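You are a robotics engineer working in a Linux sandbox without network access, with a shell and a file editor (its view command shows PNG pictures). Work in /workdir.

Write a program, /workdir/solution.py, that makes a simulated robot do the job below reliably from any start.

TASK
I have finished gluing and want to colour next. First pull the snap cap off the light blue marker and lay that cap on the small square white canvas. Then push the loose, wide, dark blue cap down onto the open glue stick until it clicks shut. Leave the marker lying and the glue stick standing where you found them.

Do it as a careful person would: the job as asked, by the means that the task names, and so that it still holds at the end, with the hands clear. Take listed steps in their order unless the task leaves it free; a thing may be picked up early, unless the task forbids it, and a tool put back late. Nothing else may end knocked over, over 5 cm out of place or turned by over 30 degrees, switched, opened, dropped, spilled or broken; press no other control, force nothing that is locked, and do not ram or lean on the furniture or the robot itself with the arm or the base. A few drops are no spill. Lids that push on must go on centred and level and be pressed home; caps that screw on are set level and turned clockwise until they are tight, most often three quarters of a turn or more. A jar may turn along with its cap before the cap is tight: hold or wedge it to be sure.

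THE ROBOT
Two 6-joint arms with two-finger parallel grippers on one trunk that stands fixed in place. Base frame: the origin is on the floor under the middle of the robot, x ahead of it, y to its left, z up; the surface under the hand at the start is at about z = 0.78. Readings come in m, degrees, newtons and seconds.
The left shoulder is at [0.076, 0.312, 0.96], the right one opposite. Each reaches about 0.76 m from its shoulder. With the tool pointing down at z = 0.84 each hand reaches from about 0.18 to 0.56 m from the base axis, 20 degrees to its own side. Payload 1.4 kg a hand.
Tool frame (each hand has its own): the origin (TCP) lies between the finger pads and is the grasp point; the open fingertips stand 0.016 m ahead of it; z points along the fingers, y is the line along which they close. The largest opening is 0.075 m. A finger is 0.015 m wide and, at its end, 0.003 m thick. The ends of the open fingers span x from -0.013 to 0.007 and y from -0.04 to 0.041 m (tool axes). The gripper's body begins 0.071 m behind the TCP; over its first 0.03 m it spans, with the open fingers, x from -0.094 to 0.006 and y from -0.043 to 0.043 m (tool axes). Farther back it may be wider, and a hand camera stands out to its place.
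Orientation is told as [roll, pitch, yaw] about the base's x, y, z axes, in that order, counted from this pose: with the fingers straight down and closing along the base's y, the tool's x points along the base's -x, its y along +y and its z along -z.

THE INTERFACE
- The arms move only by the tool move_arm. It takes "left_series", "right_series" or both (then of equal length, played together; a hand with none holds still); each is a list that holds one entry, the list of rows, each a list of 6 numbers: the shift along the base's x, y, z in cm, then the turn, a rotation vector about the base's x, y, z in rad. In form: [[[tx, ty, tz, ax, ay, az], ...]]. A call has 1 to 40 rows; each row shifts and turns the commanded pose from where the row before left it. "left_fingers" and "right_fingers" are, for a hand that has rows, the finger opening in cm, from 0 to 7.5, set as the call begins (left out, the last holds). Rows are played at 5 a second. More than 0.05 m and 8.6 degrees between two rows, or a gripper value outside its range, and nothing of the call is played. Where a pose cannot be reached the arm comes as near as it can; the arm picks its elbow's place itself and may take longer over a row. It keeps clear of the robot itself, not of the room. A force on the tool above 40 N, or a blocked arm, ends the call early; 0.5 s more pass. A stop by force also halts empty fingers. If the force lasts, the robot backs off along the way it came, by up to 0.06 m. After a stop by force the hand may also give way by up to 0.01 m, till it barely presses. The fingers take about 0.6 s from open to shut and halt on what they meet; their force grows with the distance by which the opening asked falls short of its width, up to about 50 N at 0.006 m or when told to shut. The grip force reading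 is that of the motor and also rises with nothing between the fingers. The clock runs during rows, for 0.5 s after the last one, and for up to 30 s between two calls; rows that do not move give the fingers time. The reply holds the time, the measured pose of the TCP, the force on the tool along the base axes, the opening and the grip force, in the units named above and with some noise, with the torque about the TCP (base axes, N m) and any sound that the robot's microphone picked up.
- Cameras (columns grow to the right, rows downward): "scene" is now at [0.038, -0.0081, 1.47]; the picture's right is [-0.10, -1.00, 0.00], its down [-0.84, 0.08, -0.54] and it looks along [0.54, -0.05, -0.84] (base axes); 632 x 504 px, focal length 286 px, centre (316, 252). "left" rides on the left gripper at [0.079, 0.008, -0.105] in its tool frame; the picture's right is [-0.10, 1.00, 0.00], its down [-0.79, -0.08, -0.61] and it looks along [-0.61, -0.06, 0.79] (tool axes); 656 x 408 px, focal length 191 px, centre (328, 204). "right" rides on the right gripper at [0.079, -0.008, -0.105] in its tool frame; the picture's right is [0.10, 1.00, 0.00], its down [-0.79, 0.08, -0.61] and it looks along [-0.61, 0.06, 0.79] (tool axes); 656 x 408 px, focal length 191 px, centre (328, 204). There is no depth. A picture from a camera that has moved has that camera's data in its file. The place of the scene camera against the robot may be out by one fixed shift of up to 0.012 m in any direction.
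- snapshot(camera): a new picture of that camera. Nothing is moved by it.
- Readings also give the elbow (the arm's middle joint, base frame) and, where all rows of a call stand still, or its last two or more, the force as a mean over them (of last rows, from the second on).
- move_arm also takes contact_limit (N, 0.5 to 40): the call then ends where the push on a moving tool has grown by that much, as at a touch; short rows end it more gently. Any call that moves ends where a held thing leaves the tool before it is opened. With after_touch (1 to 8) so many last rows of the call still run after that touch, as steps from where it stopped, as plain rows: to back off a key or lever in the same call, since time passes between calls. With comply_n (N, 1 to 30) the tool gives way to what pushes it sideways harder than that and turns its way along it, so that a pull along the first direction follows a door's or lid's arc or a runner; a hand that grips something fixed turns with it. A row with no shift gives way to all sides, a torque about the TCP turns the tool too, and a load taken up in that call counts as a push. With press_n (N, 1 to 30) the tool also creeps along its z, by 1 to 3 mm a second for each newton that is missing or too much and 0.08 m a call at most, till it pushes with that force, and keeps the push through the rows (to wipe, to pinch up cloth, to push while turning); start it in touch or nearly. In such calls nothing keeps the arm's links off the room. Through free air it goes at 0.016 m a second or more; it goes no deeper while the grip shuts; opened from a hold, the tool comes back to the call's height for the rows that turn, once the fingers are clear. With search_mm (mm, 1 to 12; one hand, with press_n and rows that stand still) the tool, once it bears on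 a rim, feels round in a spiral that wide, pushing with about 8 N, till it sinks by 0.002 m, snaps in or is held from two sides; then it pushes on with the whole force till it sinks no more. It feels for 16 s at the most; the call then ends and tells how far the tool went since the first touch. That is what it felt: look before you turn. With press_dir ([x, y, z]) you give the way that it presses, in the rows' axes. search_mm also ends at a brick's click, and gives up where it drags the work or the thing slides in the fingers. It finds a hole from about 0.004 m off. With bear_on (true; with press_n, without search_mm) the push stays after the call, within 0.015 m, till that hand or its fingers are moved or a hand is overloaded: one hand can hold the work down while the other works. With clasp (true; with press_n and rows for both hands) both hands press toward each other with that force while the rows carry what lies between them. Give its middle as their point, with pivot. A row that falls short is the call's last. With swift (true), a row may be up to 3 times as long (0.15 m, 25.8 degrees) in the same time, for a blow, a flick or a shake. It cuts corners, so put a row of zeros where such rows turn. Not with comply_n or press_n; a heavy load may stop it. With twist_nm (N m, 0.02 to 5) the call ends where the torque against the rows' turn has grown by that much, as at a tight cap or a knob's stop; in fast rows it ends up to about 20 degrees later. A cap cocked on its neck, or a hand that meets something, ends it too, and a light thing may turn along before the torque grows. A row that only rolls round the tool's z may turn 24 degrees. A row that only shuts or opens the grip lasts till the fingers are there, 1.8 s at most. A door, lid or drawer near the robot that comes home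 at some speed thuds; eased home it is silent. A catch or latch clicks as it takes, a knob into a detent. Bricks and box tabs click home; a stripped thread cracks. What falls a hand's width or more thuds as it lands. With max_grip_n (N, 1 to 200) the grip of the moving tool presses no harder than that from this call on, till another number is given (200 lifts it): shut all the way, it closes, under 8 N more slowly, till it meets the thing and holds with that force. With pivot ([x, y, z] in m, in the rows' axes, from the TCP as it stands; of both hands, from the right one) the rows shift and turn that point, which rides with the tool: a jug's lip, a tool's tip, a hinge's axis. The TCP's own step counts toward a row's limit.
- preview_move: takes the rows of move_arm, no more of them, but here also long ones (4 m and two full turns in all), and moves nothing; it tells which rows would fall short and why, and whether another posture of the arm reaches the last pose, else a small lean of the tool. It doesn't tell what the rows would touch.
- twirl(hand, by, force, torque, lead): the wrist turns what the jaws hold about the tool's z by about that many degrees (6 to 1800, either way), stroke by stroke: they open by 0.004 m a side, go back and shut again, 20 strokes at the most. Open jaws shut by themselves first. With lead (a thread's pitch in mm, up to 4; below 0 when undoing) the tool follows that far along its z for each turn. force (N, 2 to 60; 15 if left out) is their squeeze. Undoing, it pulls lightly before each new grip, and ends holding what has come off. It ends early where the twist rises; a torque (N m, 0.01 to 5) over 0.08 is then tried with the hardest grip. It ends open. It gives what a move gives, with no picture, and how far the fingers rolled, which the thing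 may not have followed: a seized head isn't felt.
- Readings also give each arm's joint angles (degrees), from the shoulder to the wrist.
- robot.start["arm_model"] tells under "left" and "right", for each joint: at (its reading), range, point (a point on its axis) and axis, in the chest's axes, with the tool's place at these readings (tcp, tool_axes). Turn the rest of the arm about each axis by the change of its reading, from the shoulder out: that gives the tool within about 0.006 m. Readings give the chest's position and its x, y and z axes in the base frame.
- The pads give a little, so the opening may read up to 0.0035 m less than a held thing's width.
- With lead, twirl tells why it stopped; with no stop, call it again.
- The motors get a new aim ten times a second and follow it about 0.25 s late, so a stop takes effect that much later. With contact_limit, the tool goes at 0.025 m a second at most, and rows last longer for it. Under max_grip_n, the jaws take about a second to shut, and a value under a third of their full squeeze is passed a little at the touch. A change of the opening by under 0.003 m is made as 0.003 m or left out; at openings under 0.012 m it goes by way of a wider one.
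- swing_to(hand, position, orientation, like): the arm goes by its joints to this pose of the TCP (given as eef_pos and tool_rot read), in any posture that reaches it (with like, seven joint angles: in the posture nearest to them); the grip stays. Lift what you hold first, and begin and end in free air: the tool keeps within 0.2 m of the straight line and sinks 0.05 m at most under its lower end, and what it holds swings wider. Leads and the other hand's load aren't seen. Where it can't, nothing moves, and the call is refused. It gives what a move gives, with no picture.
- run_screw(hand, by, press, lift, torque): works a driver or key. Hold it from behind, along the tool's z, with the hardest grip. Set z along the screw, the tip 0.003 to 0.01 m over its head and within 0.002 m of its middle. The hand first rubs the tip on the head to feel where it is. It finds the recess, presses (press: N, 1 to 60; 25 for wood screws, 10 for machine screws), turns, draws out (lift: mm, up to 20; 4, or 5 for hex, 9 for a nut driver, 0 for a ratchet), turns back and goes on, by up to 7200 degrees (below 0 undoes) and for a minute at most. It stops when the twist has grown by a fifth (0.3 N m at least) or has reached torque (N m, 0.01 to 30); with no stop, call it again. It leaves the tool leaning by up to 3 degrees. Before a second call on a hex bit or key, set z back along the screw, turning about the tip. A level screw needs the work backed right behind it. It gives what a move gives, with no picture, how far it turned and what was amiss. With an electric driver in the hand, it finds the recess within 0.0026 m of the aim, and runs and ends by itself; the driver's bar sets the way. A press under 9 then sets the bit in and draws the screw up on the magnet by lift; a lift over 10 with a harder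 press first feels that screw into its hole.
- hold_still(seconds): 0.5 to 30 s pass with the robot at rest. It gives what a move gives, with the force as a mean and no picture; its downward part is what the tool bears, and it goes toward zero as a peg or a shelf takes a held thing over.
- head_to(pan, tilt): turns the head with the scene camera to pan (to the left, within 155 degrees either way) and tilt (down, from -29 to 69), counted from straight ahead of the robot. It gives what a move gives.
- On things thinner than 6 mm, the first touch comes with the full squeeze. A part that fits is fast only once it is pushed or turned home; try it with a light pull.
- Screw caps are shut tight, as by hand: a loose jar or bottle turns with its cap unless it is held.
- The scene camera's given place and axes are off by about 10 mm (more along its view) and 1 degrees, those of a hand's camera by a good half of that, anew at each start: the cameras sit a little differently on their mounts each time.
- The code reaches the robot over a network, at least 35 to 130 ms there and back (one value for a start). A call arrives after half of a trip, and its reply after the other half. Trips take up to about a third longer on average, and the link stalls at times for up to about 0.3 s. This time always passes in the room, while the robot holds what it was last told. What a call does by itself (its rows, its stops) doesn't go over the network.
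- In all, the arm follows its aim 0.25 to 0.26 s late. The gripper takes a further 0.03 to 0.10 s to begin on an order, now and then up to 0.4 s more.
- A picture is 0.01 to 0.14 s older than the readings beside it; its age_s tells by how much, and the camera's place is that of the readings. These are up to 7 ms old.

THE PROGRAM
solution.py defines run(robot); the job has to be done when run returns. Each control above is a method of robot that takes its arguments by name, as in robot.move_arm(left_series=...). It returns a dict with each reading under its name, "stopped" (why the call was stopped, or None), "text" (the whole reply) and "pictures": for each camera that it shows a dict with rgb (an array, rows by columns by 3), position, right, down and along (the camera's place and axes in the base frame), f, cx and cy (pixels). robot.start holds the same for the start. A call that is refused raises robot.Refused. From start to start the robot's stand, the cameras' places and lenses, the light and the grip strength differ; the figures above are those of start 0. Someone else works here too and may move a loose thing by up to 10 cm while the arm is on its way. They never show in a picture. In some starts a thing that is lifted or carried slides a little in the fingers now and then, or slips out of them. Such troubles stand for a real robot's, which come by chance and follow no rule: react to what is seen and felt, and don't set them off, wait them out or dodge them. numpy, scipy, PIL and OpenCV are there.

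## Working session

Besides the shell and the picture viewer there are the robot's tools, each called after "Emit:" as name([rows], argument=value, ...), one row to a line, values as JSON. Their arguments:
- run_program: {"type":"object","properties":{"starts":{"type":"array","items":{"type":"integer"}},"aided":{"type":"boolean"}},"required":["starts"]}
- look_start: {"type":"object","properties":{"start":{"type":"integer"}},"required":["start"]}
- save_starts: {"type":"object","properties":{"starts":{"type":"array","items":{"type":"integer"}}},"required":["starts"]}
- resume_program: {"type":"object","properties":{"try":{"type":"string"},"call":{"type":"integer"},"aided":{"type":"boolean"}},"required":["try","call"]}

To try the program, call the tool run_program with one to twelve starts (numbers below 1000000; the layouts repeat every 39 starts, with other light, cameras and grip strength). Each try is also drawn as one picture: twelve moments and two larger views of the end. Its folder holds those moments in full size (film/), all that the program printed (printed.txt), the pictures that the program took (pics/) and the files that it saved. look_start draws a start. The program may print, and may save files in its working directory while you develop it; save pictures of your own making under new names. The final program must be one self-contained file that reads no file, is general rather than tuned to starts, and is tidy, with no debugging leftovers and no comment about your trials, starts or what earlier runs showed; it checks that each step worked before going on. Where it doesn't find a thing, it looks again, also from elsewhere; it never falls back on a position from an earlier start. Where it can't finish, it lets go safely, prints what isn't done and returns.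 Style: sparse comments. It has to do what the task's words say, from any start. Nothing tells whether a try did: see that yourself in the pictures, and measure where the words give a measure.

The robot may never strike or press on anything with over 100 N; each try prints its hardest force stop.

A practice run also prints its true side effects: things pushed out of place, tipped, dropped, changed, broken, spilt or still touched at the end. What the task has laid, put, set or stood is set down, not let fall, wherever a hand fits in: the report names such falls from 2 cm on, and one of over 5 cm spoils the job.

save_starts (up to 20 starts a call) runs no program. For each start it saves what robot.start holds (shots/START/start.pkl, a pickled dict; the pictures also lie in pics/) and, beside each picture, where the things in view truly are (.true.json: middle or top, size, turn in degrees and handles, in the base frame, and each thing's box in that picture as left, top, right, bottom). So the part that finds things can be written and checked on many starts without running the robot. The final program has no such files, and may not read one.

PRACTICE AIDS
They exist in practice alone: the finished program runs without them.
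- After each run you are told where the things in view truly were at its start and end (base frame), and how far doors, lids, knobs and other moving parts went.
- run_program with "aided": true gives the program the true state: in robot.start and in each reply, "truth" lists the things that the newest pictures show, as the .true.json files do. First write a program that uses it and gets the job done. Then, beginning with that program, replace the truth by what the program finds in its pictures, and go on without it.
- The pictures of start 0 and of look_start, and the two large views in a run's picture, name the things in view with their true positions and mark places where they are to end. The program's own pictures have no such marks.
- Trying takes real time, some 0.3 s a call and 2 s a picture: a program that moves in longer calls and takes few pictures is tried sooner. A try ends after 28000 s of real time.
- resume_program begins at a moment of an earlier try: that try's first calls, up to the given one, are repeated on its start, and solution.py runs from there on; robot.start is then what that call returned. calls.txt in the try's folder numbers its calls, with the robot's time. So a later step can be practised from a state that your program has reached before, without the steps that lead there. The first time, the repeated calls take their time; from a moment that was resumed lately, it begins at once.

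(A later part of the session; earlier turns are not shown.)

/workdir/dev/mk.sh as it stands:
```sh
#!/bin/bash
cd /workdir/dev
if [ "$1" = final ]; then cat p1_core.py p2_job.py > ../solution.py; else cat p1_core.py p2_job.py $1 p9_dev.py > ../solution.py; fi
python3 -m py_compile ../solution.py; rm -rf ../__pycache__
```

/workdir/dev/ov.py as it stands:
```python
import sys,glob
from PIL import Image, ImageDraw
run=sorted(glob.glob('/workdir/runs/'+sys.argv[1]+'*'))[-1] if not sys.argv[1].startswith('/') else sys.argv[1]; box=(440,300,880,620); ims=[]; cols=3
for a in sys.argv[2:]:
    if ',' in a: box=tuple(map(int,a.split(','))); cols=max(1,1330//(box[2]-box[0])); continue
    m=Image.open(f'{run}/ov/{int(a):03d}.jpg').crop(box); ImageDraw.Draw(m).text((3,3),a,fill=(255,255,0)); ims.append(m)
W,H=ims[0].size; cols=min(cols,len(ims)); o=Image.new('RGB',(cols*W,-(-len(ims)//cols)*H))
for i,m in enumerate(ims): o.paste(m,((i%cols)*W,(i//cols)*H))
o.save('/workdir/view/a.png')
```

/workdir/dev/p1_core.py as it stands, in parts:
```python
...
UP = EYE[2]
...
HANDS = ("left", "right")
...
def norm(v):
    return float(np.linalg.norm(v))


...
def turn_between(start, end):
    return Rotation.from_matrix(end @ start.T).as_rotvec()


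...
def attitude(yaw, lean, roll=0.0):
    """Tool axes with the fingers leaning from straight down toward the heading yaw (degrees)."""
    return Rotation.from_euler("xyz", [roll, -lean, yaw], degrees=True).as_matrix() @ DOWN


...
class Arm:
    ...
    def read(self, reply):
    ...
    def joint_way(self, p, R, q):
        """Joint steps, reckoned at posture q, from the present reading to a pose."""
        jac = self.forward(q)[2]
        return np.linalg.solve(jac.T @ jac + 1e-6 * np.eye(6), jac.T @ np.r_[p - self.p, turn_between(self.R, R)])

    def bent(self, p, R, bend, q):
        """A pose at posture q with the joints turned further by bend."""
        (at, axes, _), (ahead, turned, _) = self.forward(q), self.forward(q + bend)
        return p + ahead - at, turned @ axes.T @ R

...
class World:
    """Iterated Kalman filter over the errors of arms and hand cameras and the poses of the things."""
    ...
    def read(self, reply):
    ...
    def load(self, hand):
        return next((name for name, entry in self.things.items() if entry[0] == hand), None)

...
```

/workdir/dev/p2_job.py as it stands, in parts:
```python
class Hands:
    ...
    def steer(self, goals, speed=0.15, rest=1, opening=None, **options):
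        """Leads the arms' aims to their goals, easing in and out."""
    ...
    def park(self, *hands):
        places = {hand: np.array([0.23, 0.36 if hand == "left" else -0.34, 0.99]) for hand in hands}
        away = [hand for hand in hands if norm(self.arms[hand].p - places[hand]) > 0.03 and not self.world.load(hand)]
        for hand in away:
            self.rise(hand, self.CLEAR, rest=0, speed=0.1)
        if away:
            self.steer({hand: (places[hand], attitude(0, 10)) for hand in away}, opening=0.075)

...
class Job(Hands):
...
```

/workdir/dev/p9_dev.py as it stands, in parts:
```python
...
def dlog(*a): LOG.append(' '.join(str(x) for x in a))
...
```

```bash
cd /workdir; cat > dev/t_drift.py <<'E'
import sys,pickle; sys.path.insert(0,'dev')
from p1_core import *
np.set_printoptions(precision=1,suppress=True,linewidth=200)
for run in sys.argv[1:]:
    start,calls=pickle.load(open(run+'/calls.pkl','rb')); w=World(start); out=[]
    for n,(name,kw,rep) in enumerate(calls,1):
        if name!='snapshot': w.read(rep); continue
        h=kw['camera']
        if h=='scene': continue
        a=w.arms[h]; s=rep['pictures'][h]
        d=(np.array(s['position'])-a.p-a.R@a.lens[0])*1000; e=np.degrees(turn_between(a.R@a.lens[1],np.array([s['right'],s['down'],s['along']]).T))
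        if norm(d)>0.7 or norm(e)>0.25: out.append(f'{n}{h[0]} {d} {norm(e):.2f}')
    print(run,len(calls),'; '.join(out))
print(calls[4][2].keys(), calls[4][2]['text'][:300])
E
python3 dev/t_drift.py runs/007_* runs/006_start3
```

```text
runs/007_start0 107 5r [-0.9  0.6  0.3] 0.13; 9r [-1.2  0.4  0.2] 0.16; 14l [ 0.3 -0.2 -0.8] 0.06; 29l [ 0.7 -1.  -0.3] 0.18; 31r [-1.6  0.   0.6] 0.22; 33r [-2.3 -0.2  0.5] 0.14; 35r [-1.9 -0.2  0.5] 0.15; 37r [-1.8 -0.3  0.4] 0.15; 41r [-1.8  0.2  0.4] 0.18; 43r [-2.1 -0.3  0.8] 0.20; 45r [-1.9  0.1  0.6] 0.18; 49r [-1.9 -0.2  0.8] 0.20; 78r [-0.7  0.4  0. ] 0.11; 81l [ 0.7 -0.4 -0.3] 0.11; 83r [-0.6  0.7  0.3] 0.12; 84l [ 0.7 -0.5 -0.2] 0.07; 89r [-0.9  0.5  0. ] 0.06; 90l [ 0.5 -0.6 -0.3] 0.11; 93l [ 0.4 -0.6 -0.6] 0.17; 103l [ 0.5 -0.4 -0.6] 0.13; 104r [-0.5  0.7  0.2] 0.13
runs/007_start1 87 27l [ 0.7 -0.4 -0.1] 0.18; 29r [-1.2 -0.7  0.4] 0.22; 31r [-1.1 -0.9  0.2] 0.26; 33r [-1.4 -0.8  0.5] 0.28; 35r [-1.5 -0.8  0.2] 0.21; 40r [-1.  -0.8  0.7] 0.26; 42r [-1.2 -0.7  0.7] 0.24; 44r [-1.  -0.9  0.4] 0.27; 48r [-1.1 -0.8  0.2] 0.20; 63r [1.  0.1 0.6] 0.13; 67r [0.9 0.  0.3] 0.06; 69r [0.6 0.1 0.4] 0.06; 72r [ 0.9 -0.2  0.3] 0.09; 75r [-0.8 -0.5 -0.9] 0.39
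runs/007_start2 115 5r [-0.2  0.8 -0. ] 0.03; 29l [-0.  -0.8  0.1] 0.12; 31r [-1.3  1.2  0.6] 0.16; 33r [-1.1  1.6  0.7] 0.13; 35r [-1.   1.4  0.6] 0.11; 38r [-0.8  1.4  0.8] 0.12; 42r [-0.9  1.4  0.7] 0.17; 44r [-1.2  1.3  0.6] 0.17; 46r [-1.   1.4  0.6] 0.17; 50r [-1.1  1.3  0.7] 0.16; 96r [-0.1  1.   0.3] 0.04; 111r [0.1 0.8 0.1] 0.06
runs/007_start4 101 5r [0.7 0.5 0.2] 0.01; 28l [-1.   0.3  0.2] 0.02; 30r [0.6 1.9 0.1] 0.08; 32r [0.5 1.6 0.4] 0.09; 34r [0.7 2.  0.3] 0.04; 36r [0.7 1.6 0.3] 0.11; 40r [0.7 2.2 0.1] 0.04; 42r [0.7 1.9 0.5] 0.03; 44r [0.6 1.9 0.4] 0.05; 48r [0.5 1.8 0.4] 0.06; 84r [ 0.7  0.7 -0. ] 0.09; 88l [-0.8 -0.2  0.1] 0.07; 97r [0.6 0.7 0.2] 0.04
runs/007_start6 101 5r [-0.7  0.5  0.2] 0.07; 27l [ 1.  -0.7 -0.4] 0.20; 29r [-1.8 -0.2  0.6] 0.13; 31r [-1.8 -0.1  0.7] 0.17; 33r [-2.   0.2  0.7] 0.17; 35r [-2.1 -0.1  0.8] 0.14; 39r [-1.8 -0.6  0.7] 0.17; 41r [-1.9 -0.1  0.4] 0.13; 43r [-1.8 -0.1  0.6] 0.16; 47r [-1.9 -0.2  0.6] 0.17; 82r [-0.6  0.2  0.5] 0.06; 86l [ 0.7 -0.4  0.1] 0.12; 89l [ 0.8 -0.3  0.2] 0.14; 97l [ 0.5 -0.7  0. ] 0.10; 98r [-0.6  0.4  0.2] 0.13
runs/007_start7 108 5r [-0.5 -0.6  0.1] 0.13; 28l [ 1.  -0.5  0.1] 0.05; 30r [-0.5 -1.2  0.1] 0.18; 32r [-0.6 -1.5 -0.3] 0.12; 34r [-0.6 -1.4 -0.1] 0.10; 38r [-0.6 -1.6 -0.2] 0.13; 42r [-0.6 -1.3 -0.2] 0.18; 44r [-0.4 -1.4 -0.2] 0.15; 46r [-0.4 -1.4 -0.4] 0.09; 50r [-0.6 -1.2 -0.3] 0.16; 69r [0.7 0.2 0.2] 0.11; 80l [ 0.6 -0.2 -0.4] 0.05; 83l [ 0.6 -0.2 -0.4] 0.03; 90l [ 0.6 -0.  -0.6] 0.07; 104l [ 1.2  0.1 -0. ] 0.09; 105r [-0.6 -0.6 -0.3] 0.10
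runs/006_start3 82 5r [ 0.4 -0.6 -0.3] 0.07; 16r [ 0.2  0.2 -1.9] 0.29; 18r [ 0.3 -0.5 -0.7] 0.04; 25r [ 0.5 -0.4 -0.3] 0.08; 27r [ 0.6 -0.5 -0.2] 0.08; 37r [ 0.5 -0.8 -0.5] 0.11; 40r [ 0.6 -0.2 -0.6] 0.07; 43r [ 0.5 -0.5 -0.5] 0.05; 49r [ 0.5 -0.6 -0.3] 0.07; 52r [ 0.5 -0.6 -0.5] 0.07
dict_keys(['stopped', 'text', 'taken', 'truth', 'pictures']) taken
```

```bash
cd /workdir; python3 - <<'E'
import pickle,re,numpy as np
s,c=pickle.load(open('runs/007_start1/calls.pkl','rb'))
for n in (73,74,76,77,79,82):
    name,kw,r=c[n-1]
    print(n,r['t'],r['right_eef_pos'],r['right_tool_rot'],r['right_joint angles'],r['right_contact_force'],r['right_torque'],[l for l in r['text'].split('\n') if 'reach' in l or 'slow' in l or 'long' in l])
print(np.round(c[73][1]['right_series'][0],3).tolist())
print(c[74][2]['pictures']['right']['position'],c[79][2]['pictures']['right']['position'])
print([ (k,v) for k,v in s['arm_model']['right'].items()])
E
sed -n 74,80p runs/007_start1/calls.txt | cut -c1-150
```

```text
73 131.3 [0.5664, -0.1446, 0.9136] [2.2, -23.8, -10.3] [17.8, 50.7, 0.0, 47.4, 59.7, 99.0, 25.9] [-7.2, -2.1, -2.3] [0.01, -0.03, 0.02] []
74 134.9 [0.5616, -0.0642, 0.91] [0.4, -23.4, 23.2] [25.1, 64.1, 0.0, 22.8, 69.6, 90.3, 1.7] [-0.1, -0.7, 1.1] [0.0, 0.01, -0.04] []
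76 140.3 [0.5585, -0.0654, 0.9064] [0.4, -22.4, 23.3] [25.2, 64.3, 0.0, 23.2, 70.1, 90.3, 1.7] [-4.4, -1.2, -1.1] [-0.01, -0.06, -0.04] []
77 141.5 [0.5585, -0.0653, 0.9064] [0.4, -22.4, 23.3] [25.2, 64.3, 0.0, 23.2, 70.1, 90.3, 1.7] [-4.7, -2.5, -0.8] [-0.04, -0.05, -0.06] []
79 143.5 [0.5585, -0.061, 0.8968] [-0.2, -22.1, 24.1] [25.7, 64.9, 0.0, 24.1, 68.9, 90.8, 1.5] [10.4, 4.0, 3.5] [-0.03, 0.06, 0.03] []
82 145.2 [0.5568, -0.0605, 0.8961] [-0.6, -21.7, 24.2] [26.0, 65.7, 0.0, 22.6, 70.0, 91.3, 1.6] [-27.6, -14.2, -3.8] [0.02, -0.04, 0.02] []
[[-0.012, 0.102, -0.01, -0.0, 0.0, 0.007], [-0.035, 0.3, -0.029, -0.001, 0.001, 0.022], [-0.057, 0.483, -0.046, -0.001, 0.001, 0.035], [-0.075, 0.642, -0.061, -0.002, 0.002, 0.047], [-0.09, 0.768, -0.073, -0.002, 0.002, 0.056], [-0.101, 0.857, -0.081, -0.003, 0.002, 0.062], [-0.106, 0.902, -0.086, -0.003, 0.003, 0.065], [-0.106, 0.902, -0.086, -0.003, 0.003, 0.065], [-0.101, 0.857, -0.081, -0.003, 0.002, 0.062], [-0.09, 0.768, -0.073, -0.002, 0.002, 0.056], [-0.075, 0.642, -0.061, -0.002, 0.002, 0.047], [-0.057, 0.483, -0.046, -0.001, 0.001, 0.035], [-0.035, 0.3, -0.029, -0.001, 0.001, 0.022], [-0.012, 0.102, -0.01, -0.0, 0.0, 0.007], [-0.0, 0.0, -0.0, -0.0, 0.0, 0.0]]
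[ 0.4707 -0.113   0.9672] [ 0.4698 -0.1095  0.9575]
[('at', [40.27, 9.6, 0.0, 84.14, 85.86, 90.19, 40.2]), ('range', [[-148.0, 173.0], [-88.0, 118.0], [0.0, 0.0], [2.0, 175.0], [-88.0, 88.0], [2.0, 178.0], [-118.0, 118.0]]), ('point', [[0.06, -0.3, -0.0409], [0.0752, -0.2871, 0.0], [0.0752, -0.2871, 0.0], [0.1088, -0.2586, 0.2603], [0.2984, -0.098, 0.3042], [0.3289, -0.0722, 0.2305], [0.299, -0.0976, 0.1949]]), ('axis', [[0.0, 0.0, 1.0], [-0.6464, 0.763, 0.0], [0.0, 0.0, 0.0], [-0.6464, 0.763, 0.0], [-0.6464, 0.763, 0.0], [-0.763, -0.6464, -0.0069], [0.0075, 0.0019, -1.0]]), ('slides', [False, False, False, False, False, False, False]), ('tcp', [0.256, -0.0975, 0.0636]), ('tool_axes', [[-1.0, -0.0012, -0.0075], [-0.0012, 1.0, 0.0019], [0.0075, 0.0019, -1.0]])]
74 134.9 s move_arm
75 135.0 s snapshot
76 140.3 s move_arm
77 141.5 s move_arm
78 141.6 s snapshot
79 143.5 s move_arm
80 143.6 s snapshot
```

```bash
cd /workdir; for s in 4 7 0; do echo == $s; awk '$1>=72 && !f {f=1} f' runs/007_start$s/log.txt | sed -n '/^7[2-9] /,$p' | grep 'truth\|push\|rel ' | sed 's/push<press<close_stick//; s/dtool.*lid@r/ /; s/glue //g' | cut -c1-130 | head -24; done;  python3 dev/ov.py 007_start4 500,280,830,620 72 75 78 84 85 88 96 97
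```

```text
== 4
      truth stick cap[0.471, -0.099, 0.817]t1y-90.0
75 look r barrel,canvas,cap,lid,stick  [465.3 -16.8 896.5] rel [ -0.7  -3.0 104.7]
      truth stick cap[0.461, -0.021, 0.895]t2y-57.0
78 look l canvas,cap,stick  [465.3 -16.6 896.0] rel [ -0.5  -2.7 104.2]
80 look r barrel,canvas,cap,lid,stick  [466.3 -13.2 887.0] rel [ 0.8  1.0 95.2]
      truth stick cap[0.463, -0.017, 0.885]t1y-57.0
81 look l canvas,cap,stick  [466.2 -13.3 887.0] rel [ 0.8  1.0 95.3]
84 look r barrel,canvas,cap,lid,stick  [465.2 -13.9 881.4] rel [-0.4  0.3 89.6]
      truth stick cap[0.462, -0.018, 0.879]t2y-56.0
85 look l canvas,cap,stick  [465.2 -13.9 881.4] rel [-0.4  0.3 89.6]
88 look l canvas,cap,stick  [465.3 -13.2 879.6] rel [-0.1  1.1 87.9]
      truth stick[0.461, -0.02, 0.823]t1y-90.0 stick cap[0.463, -0.017, 0.879]t1y-56.0
89 t147  r tcp [465.2 -12.8 880.2] lag [ 6  6 35] Fz5 w25.9 
90 t149  r tcp [470.1 -10.7 868.0] lag [13 11 35] Fz12 w25.6  heard: snap
91 t150  r tcp [468.8 -11.6 866.9] lag [13 11 39] Fz11 w25.6 
92 t151  r tcp [469.2 -11.4 867.5] lag [13 11 34] Fz9 w25.6 
93 t152  r tcp [469.1 -11.5 867.5] lag [13 11 28] Fz7 w25.6 
96 look l canvas,cap,lid,stick dtool [ 1.4  0.5 -0.1] 0.1 rel [-0.4  1.7 71.1]
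      truth stick[0.461, -0.02, 0.823]t0y-90.0 stick cap[0.461, -0.02, 0.863]t0y-57.0
97 look r barrel,canvas,cap,lid,stick dtool [-0.7 -1.5 -0.8] 0.2 rel [ 0.4  0.6 70.7]
== 7
      truth stick cap[0.52, -0.15, 0.812]t1y-91.0
77 look r barrel,canvas,cap,lid,stick  [514.6 -68.6 899.7] rel [  0.4  -2.9 107.9]
      truth stick cap[0.512, -0.072, 0.899]t1y-57.0
80 look l canvas,cap,stick  [514.7 -68.3 899.6] rel [  0.5  -2.6 107.8]
      truth stick cap[0.512, -0.071, 0.899]t1y-57.0
82 look r barrel,canvas,cap,lid,stick  [512.5 -67.0 882.1] rel [-1.7 -1.2 90.4]
      truth stick cap[0.51, -0.07, 0.881]t1y-57.0
83 look l canvas,cap,stick  [512.5 -67.0 882.1] rel [-1.7 -1.2 90.4]
86 look r barrel,canvas,cap,lid,stick  [514.0 -65.6 881.8] rel [-0.3  0.2 90.1]
      truth stick cap[0.512, -0.069, 0.881]t1y-57.0
87 look l canvas,cap,stick  [514.0 -65.6 881.8] rel [-0.3  0.2 90.1]
90 look l canvas,cap,stick  [514.3 -65.6 871.5] rel [ 0.2  0.3 79.8]
      truth stick[0.511, -0.07, 0.823]t1y-90.0 stick cap[0.512, -0.069, 0.871]t0y-57.0
91 t148  r tcp [513.5 -65.8 875.3] lag [ 5  1 16] Fz2 w25.5 
92 t150  r tcp [513.2 -66.4 874.0] lag [ 9  4 27] Fz5 w25.5 
93 t151  r tcp [513.0 -66.3 873.3] lag [14  6 38] Fz11 w25.5 
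94 t153  r tcp [512.8 -66.8 872.6] lag [19  9 49] Fz11 w25.5 
95 t154  r tcp [512.5 -66.2 872.1] lag [24 11 60] Fz16 w25.5 
96 t156  r tcp [512.3 -66.9 871.4] lag [29 14 70] Fz18 w25.5 
97 t158  r tcp [512.7 -66.9 869.6] lag [37 19 82] Fz22 w25.5 
98 t159  r tcp [511.3 -66.7 860.0] lag [43 23 87] Fz25 w25.5  heard: snap
99 t162  r tcp [514.3 -65.7 862.8] lag [24 12 66] Fz18 w25.5 
100 t164  r tcp [515.5 -65.3 864.8] lag [12  5 37] Fz9 w25.5 
101 t167  r tcp [516.6 -65.4 866.8] lag [-1 -2  7] Fz-0 w25.5 
== 0
      truth stick cap[0.47, -0.103, 0.814]t0y-90.0
78 look r barrel,canvas,cap,lid,stick  [467.4 -20.6 900.8] rel [  2.2  -3.1 109.0]
      truth stick cap[0.463, -0.022, 0.9]t0y-57.0
81 look l canvas,lid,stick  [467.4 -19.4 899.3] rel [  2.8  -2.5 107.6]
83 look r barrel,canvas,cap,lid,stick  [463.4 -15.0 883.5] rel [-1.6  2.5 91.7]
      truth stick cap[0.459, -0.018, 0.884]t3y-56.0
84 look l canvas,lid,stick  [463.4 -14.9 883.3] rel [-1.5  2.5 91.5]
89 look r barrel,canvas,cap,lid,stick  [466.0 -17.3 883.5] rel [ 1.0  0.2 91.7]
      truth stick cap[0.461, -0.02, 0.884]t4y-56.0
90 look l canvas,lid,stick  [466.0 -17.2 883.3] rel [ 1.1  0.2 91.5]
93 look l canvas,lid,stick  [465.3 -16.7 870.4] rel [ 0.6  0.8 78.6]
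      truth stick[0.461, -0.02, 0.823]t1y-90.0 stick cap[0.461, -0.02, 0.872]t4y-56.0
94 t156  r tcp [466.1 -19.0 877.6] lag [ 3  6 15] Fz3 w25.8 
95 t157  r tcp [466.1 -19.6 876.5] lag [ 6  7 25] Fz8 w25.8 
96 t159  r tcp [465.3 -20.9 875.5] lag [ 9  9 35] Fz7 w25.8 
97 t160  r tcp [466.2 -21.6 868.1] lag [13 10 38] Fz9 w25.8  heard: snap
98 t162  r tcp [466.2 -22.0 868.0] lag [ 9  4 31] Fz8 w25.8 
99 t163  r tcp [466.8 -22.0 868.7] lag [ 6  0 19] Fz7 w25.8 
100 t165  r tcp [467.0 -21.9 869.9] lag [ 3 -4  6] Fz1 w25.8 
103 look l canvas,lid,stick dtool [ 0.8 -0.7 -0.1] 0.0 rel [-0.4  0.1 71.1]
      truth stick[0.46, -0.02, 0.823]t0y-90.0 stick cap[0.46, -0.02, 0.863]t0y-56.0
104 look r barrel,canvas,cap,lid,stick dtool [-0.1 -0.0  0.1] 0.1 rel [-0.4  0.2 71.1]
```

View /workdir/view/a.png

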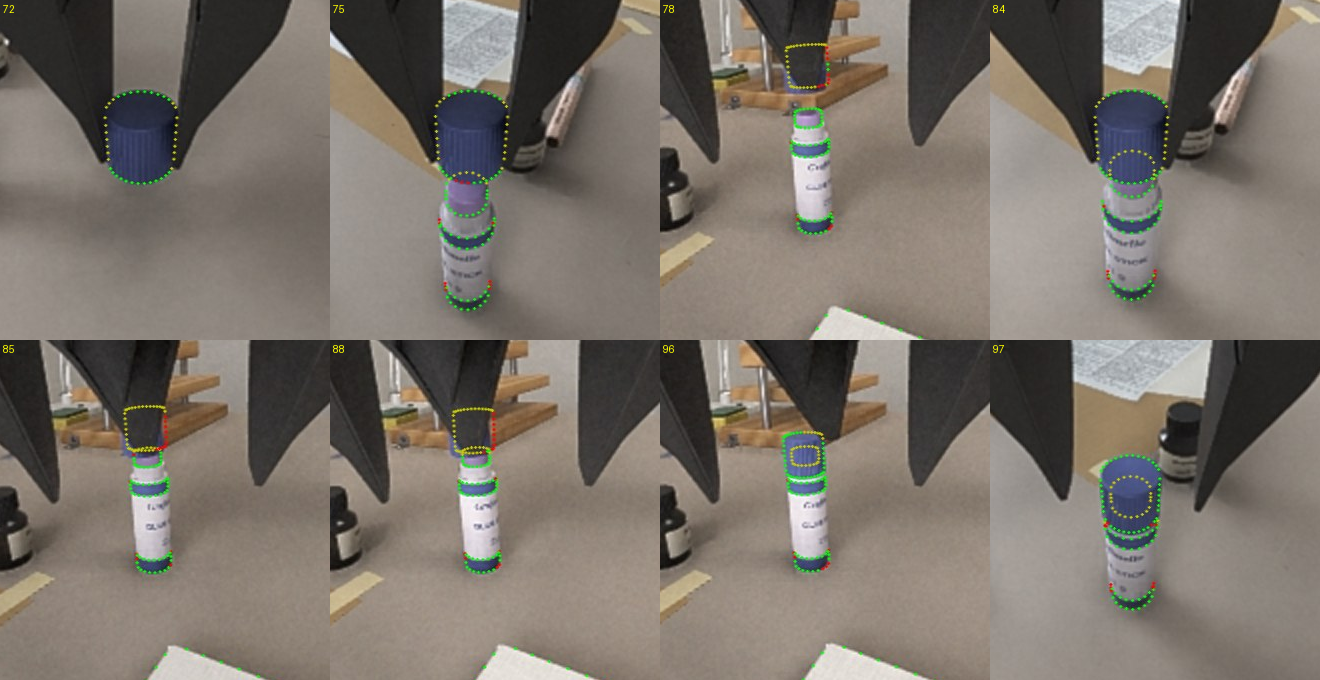

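```bash
cd /workdir
cat > dev/x_fine.py <<'E'

def work(s):
    arm = s.arms["right"]; s.park(*HANDS)
    p0, R0 = np.array([0.505, -0.07, 0.91]), attitude(29, 24)
    s.steer({"right": (p0 + UP * 0.02, R0)}); s.steer({"right": (p0, R0)})
    q0 = arm.q.copy(); base = arm.p.copy(), arm.R.copy(); cur = np.zeros(6); out = []
    def where(): return -np.degrees(arm.joint_way(*base, q0))
    def play(seq):
        rows = []
        for b in seq:
            p, R = arm.bent(p0, R0, np.radians(b), q0)
            rows.append(np.r_[(p - arm.aim[0]) * 100, turn_between(arm.aim[1], R)].tolist()); arm.aim = p, R
        s.world.read(s.robot.move_arm(right_series=[rows]))
    f = lambda v: ' '.join('%5.2f' % x for x in v)
    E = np.eye(6)
    for j in (0, 3, 4, 2):
        res = []
        for step in [0.12] * 8 + [-0.12] * 14 + [0.12] * 6:
            cur += E[j] * step; play([cur, cur]); res.append(where()[j])
        dlog('stair', j, f(res)); dlog('   all', f(where()), 'mm', (arm.p - base[0]) * 1000)
    A = np.array([0.7, 0, 1.3, 1.0, 0.8, 0])
    for target in ([0,0,0,0,0,0], [0.1,0,0,0.2,0.2,0], [0.2,0,0,0.4,0.4,0], [0.1,0,0,0.2,0.2,0], [0,0,0,0,0,0], [-0.1,0,0,-0.2,-0.2,0]):
        cur = np.array(target, float)
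        play([cur + A * a * (-1) ** k for k, a in enumerate(np.linspace(1, 0.1, 10))] + [cur] * 2)
        dlog('dither', f(cur), '->', f(where()), 'mm', (arm.p - base[0]) * 1000)
    for d in (0.5, 0.5, 0.5, 0.5, 0.5, -1, -1, -0.5, -0.5, 1, 1, 1):
        play([cur + E[1] * d * k / 4 for k in (1, 2, 3, 4, 4)]); cur += E[1] * d
        dlog('j1', f(cur), '->', f(where()), 'mm', (arm.p - base[0]) * 1000)
Job.work = work
E
bash dev/mk.sh x_fine.py
```

```text
(no output)
```

Emit:
run_program(starts=[3,4], aided=true)

```text
start 3: the program ran to its end; ended at 160 s after 133 calls; force stops 0; side effects: none; picture: runs/008_start3/film.png
truly, at the start (base frame, m): marker middle [0.516, 0.2, 0.787], turned -90.0 degrees; glue stick middle [0.51, -0.07, 0.823], turned -90.0 degrees; small canvas middle [0.39, 0.07, 0.788], turned -90.0 degrees; glue stick cap middle [0.52, -0.15, 0.793], turned -90.0 degrees; ink bottle cap middle [0.618, -0.028, 0.829], turned -140.0 degrees; ink bottle middle [0.618, -0.028, 0.806], turned -140.0 degrees
truly, at the end (base frame, m): marker middle [0.516, 0.2, 0.787], turned -90.0 degrees; glue stick middle [0.51, -0.07, 0.823], turned -90.0 degrees; glue stick cap middle [0.52, -0.15, 0.793], turned -90.0 degrees; ink bottle cap middle [0.618, -0.028, 0.829], turned -140.0 degrees; ink bottle middle [0.618, -0.028, 0.806], turned -140.0 degrees; small canvas middle [0.39, 0.07, 0.788], turned -90.0 degrees; marker middle [0.713, -0.021, 0.787], turned -73.0 degrees; marker cap middle [0.77, -0.003, 0.787], turned -73.0 degrees; marker cap middle [0.576, 0.2, 0.787], turned -90.0 degrees; cream card panel middle [0.771, 0.09, 0.781], its own corners [[0.674, 0.102, 0.781], [0.725, 0.003, 0.781], [0.869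, 0.078, 0.781], [0.818, 0.176, 0.781]], 100% lying open; dictionary page middle [0.757, 0.152, 0.781], its own corners [[0.647, 0.215, 0.781], [0.668, 0.061, 0.783], [0.867, 0.09, 0.783], [0.847, 0.242, 0.781]], 100% lying open; bear picture card middle [0.855, -0.135, 0.781], its own corners [[0.814, -0.096, 0.782], [0.807, -0.165, 0.781], [0.896, -0.174, 0.781], [0.903, -0.105, 0.782]], 100% lying open; white journal card middle [0.731, 0.259, 0.781], its own corners [[0.632, 0.333, 0.781], [0.626, 0.194, 0.781], [0.829, 0.185, 0.781], [0.835, 0.325, 0.781]], 100% lying open

start 4: the program ran to its end; ended at 154 s after 133 calls; force stops 0; side effects: none; picture: runs/008_start4/film.png
truly, at the start (base frame, m): marker middle [0.466, 0.25, 0.787], turned -90.0 degrees; glue stick middle [0.46, -0.02, 0.823], turned -90.0 degrees; glue stick cap middle [0.47, -0.1, 0.793], turned -90.0 degrees; small canvas middle [0.34, 0.12, 0.788], turned -90.0 degrees; ink bottle cap middle [0.568, 0.021, 0.829], turned -140.0 degrees; ink bottle middle [0.568, 0.021, 0.806], turned -140.0 degrees; marker cap middle [0.526, 0.25, 0.787], turned -90.0 degrees; burnisher middle [0.618, 0.555, 0.783], turned -3.0 degrees
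truly, at the end (base frame, m): marker middle [0.466, 0.25, 0.787], turned -90.0 degrees; glue stick middle [0.46, -0.02, 0.823], turned -90.0 degrees; glue stick cap middle [0.47, -0.1, 0.793], turned -90.0 degrees; ink bottle cap middle [0.568, 0.021, 0.829], turned -140.0 degrees; ink bottle middle [0.568, 0.021, 0.806], turned -140.0 degrees; marker middle [0.663, 0.029, 0.787], turned -73.0 degrees; small canvas middle [0.34, 0.12, 0.788], turned -90.0 degrees; marker cap middle [0.72, 0.047, 0.787], turned -73.0 degrees; cream card panel middle [0.721, 0.14, 0.781], its own corners [[0.624, 0.152, 0.781], [0.675, 0.053, 0.781], [0.819, 0.128, 0.781], [0.768, 0.226, 0.781]], 100% lying open; bear picture card middle [0.805, -0.085, 0.781], its own corners [[0.764, -0.046, 0.782], [0.757, -0.115, 0.781], [0.846, -0.125, 0.781], [0.853, -0.055, 0.782]], 100% lying open; marker cap middle [0.526, 0.25, 0.787], turned -90.0 degrees; dictionary page middle [0.707, 0.202, 0.781], its own corners [[0.597, 0.265, 0.781], [0.618, 0.111, 0.783], [0.817, 0.14, 0.783], [0.797, 0.292, 0.781]], 100% lying open; press platen middle [0.705, -0.44, 0.859], slid to 0.0 (shut 0.0, open 0.041); white journal card middle [0.681, 0.309, 0.781], its own corners [[0.582, 0.383, 0.781], [0.576, 0.244, 0.781], [0.779, 0.235, 0.781], [0.785, 0.374, 0.781]], 100% lying open; mixing dish middle [0.935, -0.05, 0.793], turned -90.0 degrees
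truly, parts that move: press platen slides from 0 (shut) to 41 (open) mm: 0 at the start, 0 to 0 on the way, 0 at the end; screw handle turns from 0 (shut) to 360 (open) degrees: 0 at the start, 0 to 0 on the way, 0 at the end
```

```bash
cd /workdir; tail -n +5 runs/008_start3/log.txt; tail -n +5 runs/008_start4/log.txt
```

```text
stair 0  0.16  0.29  0.39  0.52  0.54  0.72  0.84  0.97  0.98  0.94  0.85  0.76  0.68  0.61  0.51  0.44  0.27  0.27  0.12  0.00 -0.11 -0.12 -0.10 -0.03  0.00  0.04  0.10  0.16
   all  0.16  0.25  0.15 -0.30 -0.04 -0.31 mm [-0.2  1.3 -2.6]
stair 3 -0.30 -0.57 -0.59 -0.59  0.43  0.56  0.56  0.54  0.69  0.70  0.70  0.48  0.42  0.42  0.45  0.44 -0.76 -0.58 -0.58 -0.58 -0.57 -1.19 -1.23 -0.92 -0.94 -0.94 -0.79 -0.81
   all  0.22  0.50  0.41 -0.81 -0.02 -0.26 mm [ 0.3  2.1 -5.6]
stair 4 -0.01  0.01  0.31  0.31  0.28  0.29  0.62  0.59  0.61  0.61  0.49  0.49  0.51  0.53  0.19  0.21  0.22 -0.14 -0.14 -0.14 -0.14 -0.55 -0.58 -0.41 -0.41 -0.41 -0.41 -0.13
   all  0.25  0.59  0.38 -0.46 -0.13 -0.32 mm [-1.2  2.0 -6.5]
stair 2  0.36  0.22  0.32  0.63  0.58  0.83  0.89  1.17  1.17  1.21  1.15  0.53  0.60  0.38  0.54  0.52  0.50  0.30  0.02 -0.06 -0.31 -0.97 -0.76 -0.77 -0.69 -0.35  0.19  0.18
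   all  0.26  0.64  0.18 -0.11 -0.12 -0.31 mm [-1.8  1.8 -6.2]
dither  0.00  0.00  0.00  0.00  0.00  0.00 ->  0.21  0.70  0.42 -0.42 -0.00 -0.27 mm [-1.3  1.2 -7.7]
dither  0.10  0.00  0.00  0.20  0.20  0.00 ->  0.35  0.86  0.05 -0.12  0.18 -0.33 mm [-1.4  1.9 -7.4]
dither  0.20  0.00  0.00  0.40  0.40  0.00 ->  0.46  0.81  0.42 -0.03  0.39 -0.33 mm [-3.2  1.3 -9.0]
dither  0.10  0.00  0.00  0.20  0.20  0.00 ->  0.32  0.88  0.12  0.00  0.07 -0.36 mm [-2.1  1.5 -8.0]
dither  0.00  0.00  0.00  0.00  0.00  0.00 ->  0.22  0.93  0.24 -0.27  0.06 -0.36 mm [-1.2  1.0 -8.8]
dither -0.10  0.00  0.00 -0.20 -0.20  0.00 ->  0.22  0.91 -0.32 -0.39 -0.15 -0.35 mm [ 1.1  2.9 -5.5]
j1 -0.10  0.50  0.00 -0.20 -0.20  0.00 ->  0.24  0.84  0.06 -0.60 -0.14 -0.33 mm [ 0.4  2.7 -6.8]
j1 -0.10  1.00  0.00 -0.20 -0.20  0.00 ->  0.24  1.07  0.30 -0.56 -0.13 -0.33 mm [ -0.8   2.1 -10.0]
j1 -0.10  1.50  0.00 -0.20 -0.20  0.00 ->  0.20  1.51  0.32 -0.43 -0.13 -0.38 mm [ -1.5   1.3 -14.0]
j1 -0.10  2.00  0.00 -0.20 -0.20  0.00 ->  0.20  2.01  0.28 -0.59 -0.12 -0.38 mm [ -1.1   1.5 -17.8]
j1 -0.10  2.50  0.00 -0.20 -0.20  0.00 ->  0.19  2.60  0.08 -0.38 -0.07 -0.31 mm [ -1.4   1.1 -21.9]
j1 -0.10  1.50  0.00 -0.20 -0.20  0.00 ->  0.26  2.57  0.06 -0.62 -0.09 -0.33 mm [ -0.7   2.2 -21.2]
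j1 -0.10  0.50  0.00 -0.20 -0.20  0.00 ->  0.14  2.62 -0.90  0.28 -0.10 -0.36 mm [  0.1   1.4 -17.4]
j1 -0.10  0.00  0.00 -0.20 -0.20  0.00 ->  0.14  2.18 -0.45 -0.22 -0.11 -0.34 mm [  0.5   1.7 -15.6]
j1 -0.10 -0.50  0.00 -0.20 -0.20  0.00 ->  0.16  1.53 -0.46  0.03 -0.15 -0.41 mm [ -0.1   1.7 -10.4]
j1 -0.10  0.50  0.00 -0.20 -0.20  0.00 ->  0.21  1.23  0.58 -0.41 -0.13 -0.37 mm [ -2.4   0.9 -13.1]
j1 -0.10  1.50  0.00 -0.20 -0.20  0.00 ->  0.16  1.44  0.27 -0.50 -0.11 -0.33 mm [ -0.8   1.2 -13.0]
j1 -0.10  2.50  0.00 -0.20 -0.20  0.00 ->  0.15  2.15  0.59 -0.74 -0.09 -0.34 mm [ -1.6   0.7 -20.5]
cpu 1
stair 0  0.13  0.20  0.32  0.50  0.63  0.61  0.80  0.85  0.84  0.86  0.74  0.76  0.67  0.60  0.56  0.52  0.35  0.23  0.13 -0.05 -0.17 -0.27 -0.25 -0.12 -0.12 -0.02  0.01  0.03
   all  0.03  0.29  1.22 -1.00 -0.08 -0.43 mm [-1.2 -0.4 -8.0]
stair 3 -1.04 -0.44 -0.42 -0.46 -0.26 -0.23 -0.27  0.41  0.53  0.38  0.46  0.08  0.28  0.28 -0.08 -0.10 -0.06 -0.06 -0.03 -0.01 -1.23 -1.19 -1.19 -1.20 -1.29 -1.11 -0.90 -0.99
   all  0.13  0.36  1.03 -0.99 -0.08 -0.43 mm [-1.0  0.7 -7.6]
stair 4 -0.08  0.21  0.21  0.21  0.23  0.41  0.41  0.53  0.51  0.52  0.54  0.52  0.55  0.55  0.26  0.23  0.23  0.23 -0.04 -0.13 -0.13 -0.60 -0.74 -0.63 -0.63 -0.63 -0.24 -0.24
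   all  0.20  0.57  0.68 -0.34 -0.24 -0.37 mm [-2.7  1.1 -8.1]
stair 2  0.68  0.72  1.22  1.26  1.80  1.71  1.69  1.82  1.84  1.55  1.51  1.42  1.32  0.89  0.70  0.67  0.60  0.56  0.38  0.15 -0.08 -0.54 -0.57 -0.27  0.28  0.27  0.91  0.97
   all  0.22  0.49  0.97 -0.86 -0.14 -0.35 mm [-1.8  1.4 -8.5]
dither  0.00  0.00  0.00  0.00  0.00  0.00 ->  0.19  0.52  1.10 -0.82 -0.03 -0.57 mm [-2.1  0.4 -9.5]
dither  0.10  0.00  0.00  0.20  0.20  0.00 ->  0.23  0.50  1.03 -0.43 -0.07 -0.44 mm [-3.5  0.3 -9.4]
dither  0.20  0.00  0.00  0.40  0.40  0.00 ->  0.39  0.70  0.33  0.16  0.22 -0.48 mm [-3.4  1.0 -7.9]
dither  0.10  0.00  0.00  0.20  0.20  0.00 ->  0.28  0.59  0.70 -0.10  0.12 -0.49 mm [-3.5  0.2 -8.7]
dither  0.00  0.00  0.00  0.00  0.00  0.00 ->  0.23  0.82  0.30 -0.32 -0.11 -0.53 mm [-1.4  1.5 -8.2]
dither -0.10  0.00  0.00 -0.20 -0.20  0.00 ->  0.13  0.83  0.38 -0.71 -0.18 -0.43 mm [ 0.0  1.5 -8.3]
j1 -0.10  0.50  0.00 -0.20 -0.20  0.00 ->  0.05  0.71  0.76 -0.96 -0.28 -0.42 mm [-0.2  0.9 -9.1]
j1 -0.10  1.00  0.00 -0.20 -0.20  0.00 ->  0.14  0.75  0.87 -0.91 -0.27 -0.42 mm [ -1.2   1.3 -10.1]
j1 -0.10  1.50  0.00 -0.20 -0.20  0.00 ->  0.17  1.20  0.93 -1.03 -0.25 -0.41 mm [ -1.4   1.4 -14.1]
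j1 -0.10  2.00  0.00 -0.20 -0.20  0.00 ->  0.13  1.77  0.89 -0.95 -0.25 -0.45 mm [ -1.7   0.8 -18.7]
j1 -0.10  2.50  0.00 -0.20 -0.20  0.00 ->  0.25  2.35  0.88 -0.92 -0.22 -0.44 mm [ -2.6   1.5 -23.6]
j1 -0.10  1.50  0.00 -0.20 -0.20  0.00 ->  0.07  2.42  0.93 -1.04 -0.22 -0.41 mm [ -1.7   0.2 -24.3]
j1 -0.10  0.50  0.00 -0.20 -0.20  0.00 ->  0.13  2.19  0.83 -0.71 -0.24 -0.46 mm [ -2.6   0.3 -22.2]
j1 -0.10  0.00  0.00 -0.20 -0.20  0.00 ->  0.07  1.92  0.47 -0.38 -0.33 -0.41 mm [ -2.2   0.3 -18.3]
j1 -0.10 -0.50  0.00 -0.20 -0.20  0.00 ->  0.06  1.18  0.69 -0.66 -0.35 -0.41 mm [ -1.5   0.6 -13.0]
j1 -0.10  0.50  0.00 -0.20 -0.20  0.00 ->  0.05  1.12  0.86 -0.67 -0.25 -0.42 mm [ -1.9   0.0 -13.4]
j1 -0.10  1.50  0.00 -0.20 -0.20  0.00 ->  0.10  1.35  0.84 -0.68 -0.23 -0.38 mm [ -2.1   0.3 -15.2]
j1 -0.10  2.50  0.00 -0.20 -0.20  0.00 ->  0.15  2.29  1.11 -0.89 -0.32 -0.43 mm [ -3.3   0.5 -24.4]
cpu 1
```

```bash
cd /workdir; python3 - <<'E'
import pickle,numpy as np,cv2
ims=[]
for run,n,box in (('007_start4',72,(298,170,358,230)),('007_start6',74,(298,170,358,230)),('007_start4',75,(298,115,358,175)),('007_start7',105,(298,110,358,170)),('006_start3',78,(305,170,365,230)),('006_start3',33,(305,180,365,240))):
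    s,c=pickle.load(open(f'runs/{run}/calls.pkl','rb')); r=c[n-1][2]['pictures']; im=list(r.values())[0]['rgb']
    x0,y0,x1,y1=box; t=im[y0:y1,x0:x1][::-1,::-1]
    t=(255*(t/255.)**0.7).astype(np.uint8)
    ims.append(cv2.resize(t,None,fx=7,fy=7,interpolation=cv2.INTER_CUBIC))
o=np.vstack([np.hstack(ims[:3]),np.hstack(ims[3:])]); cv2.imwrite('view/a.png',o[...,::-1])
E
grep -h -A12 '"glue stick cap"' shots/0/pics/*scene*.true.json | tr -d ' \n' | cut -c1-400
```

```text
{"time_s":0.0,"things":[{"name":"marker","centre":[0.466,0.25,0.787],"size":[0.015,0.014,0.142],"yaw":-90.0,"tilt":90,"foot_top_z":[0.78,0.794],"box":[204,244,214,282]},{"name":"gluestick","centre":[0.46,-0.02,0.823],"size":[0.026,0.026,0.087],"yaw":-90.0,"tilt":0,"foot_top_z":[0.78,0.867],"box":[301,234,311,258]},{"name":"gluestickcap","centre":[0.47,-0.1,0.793],"size":[0.027,0.027,0.026],"yaw":-
```

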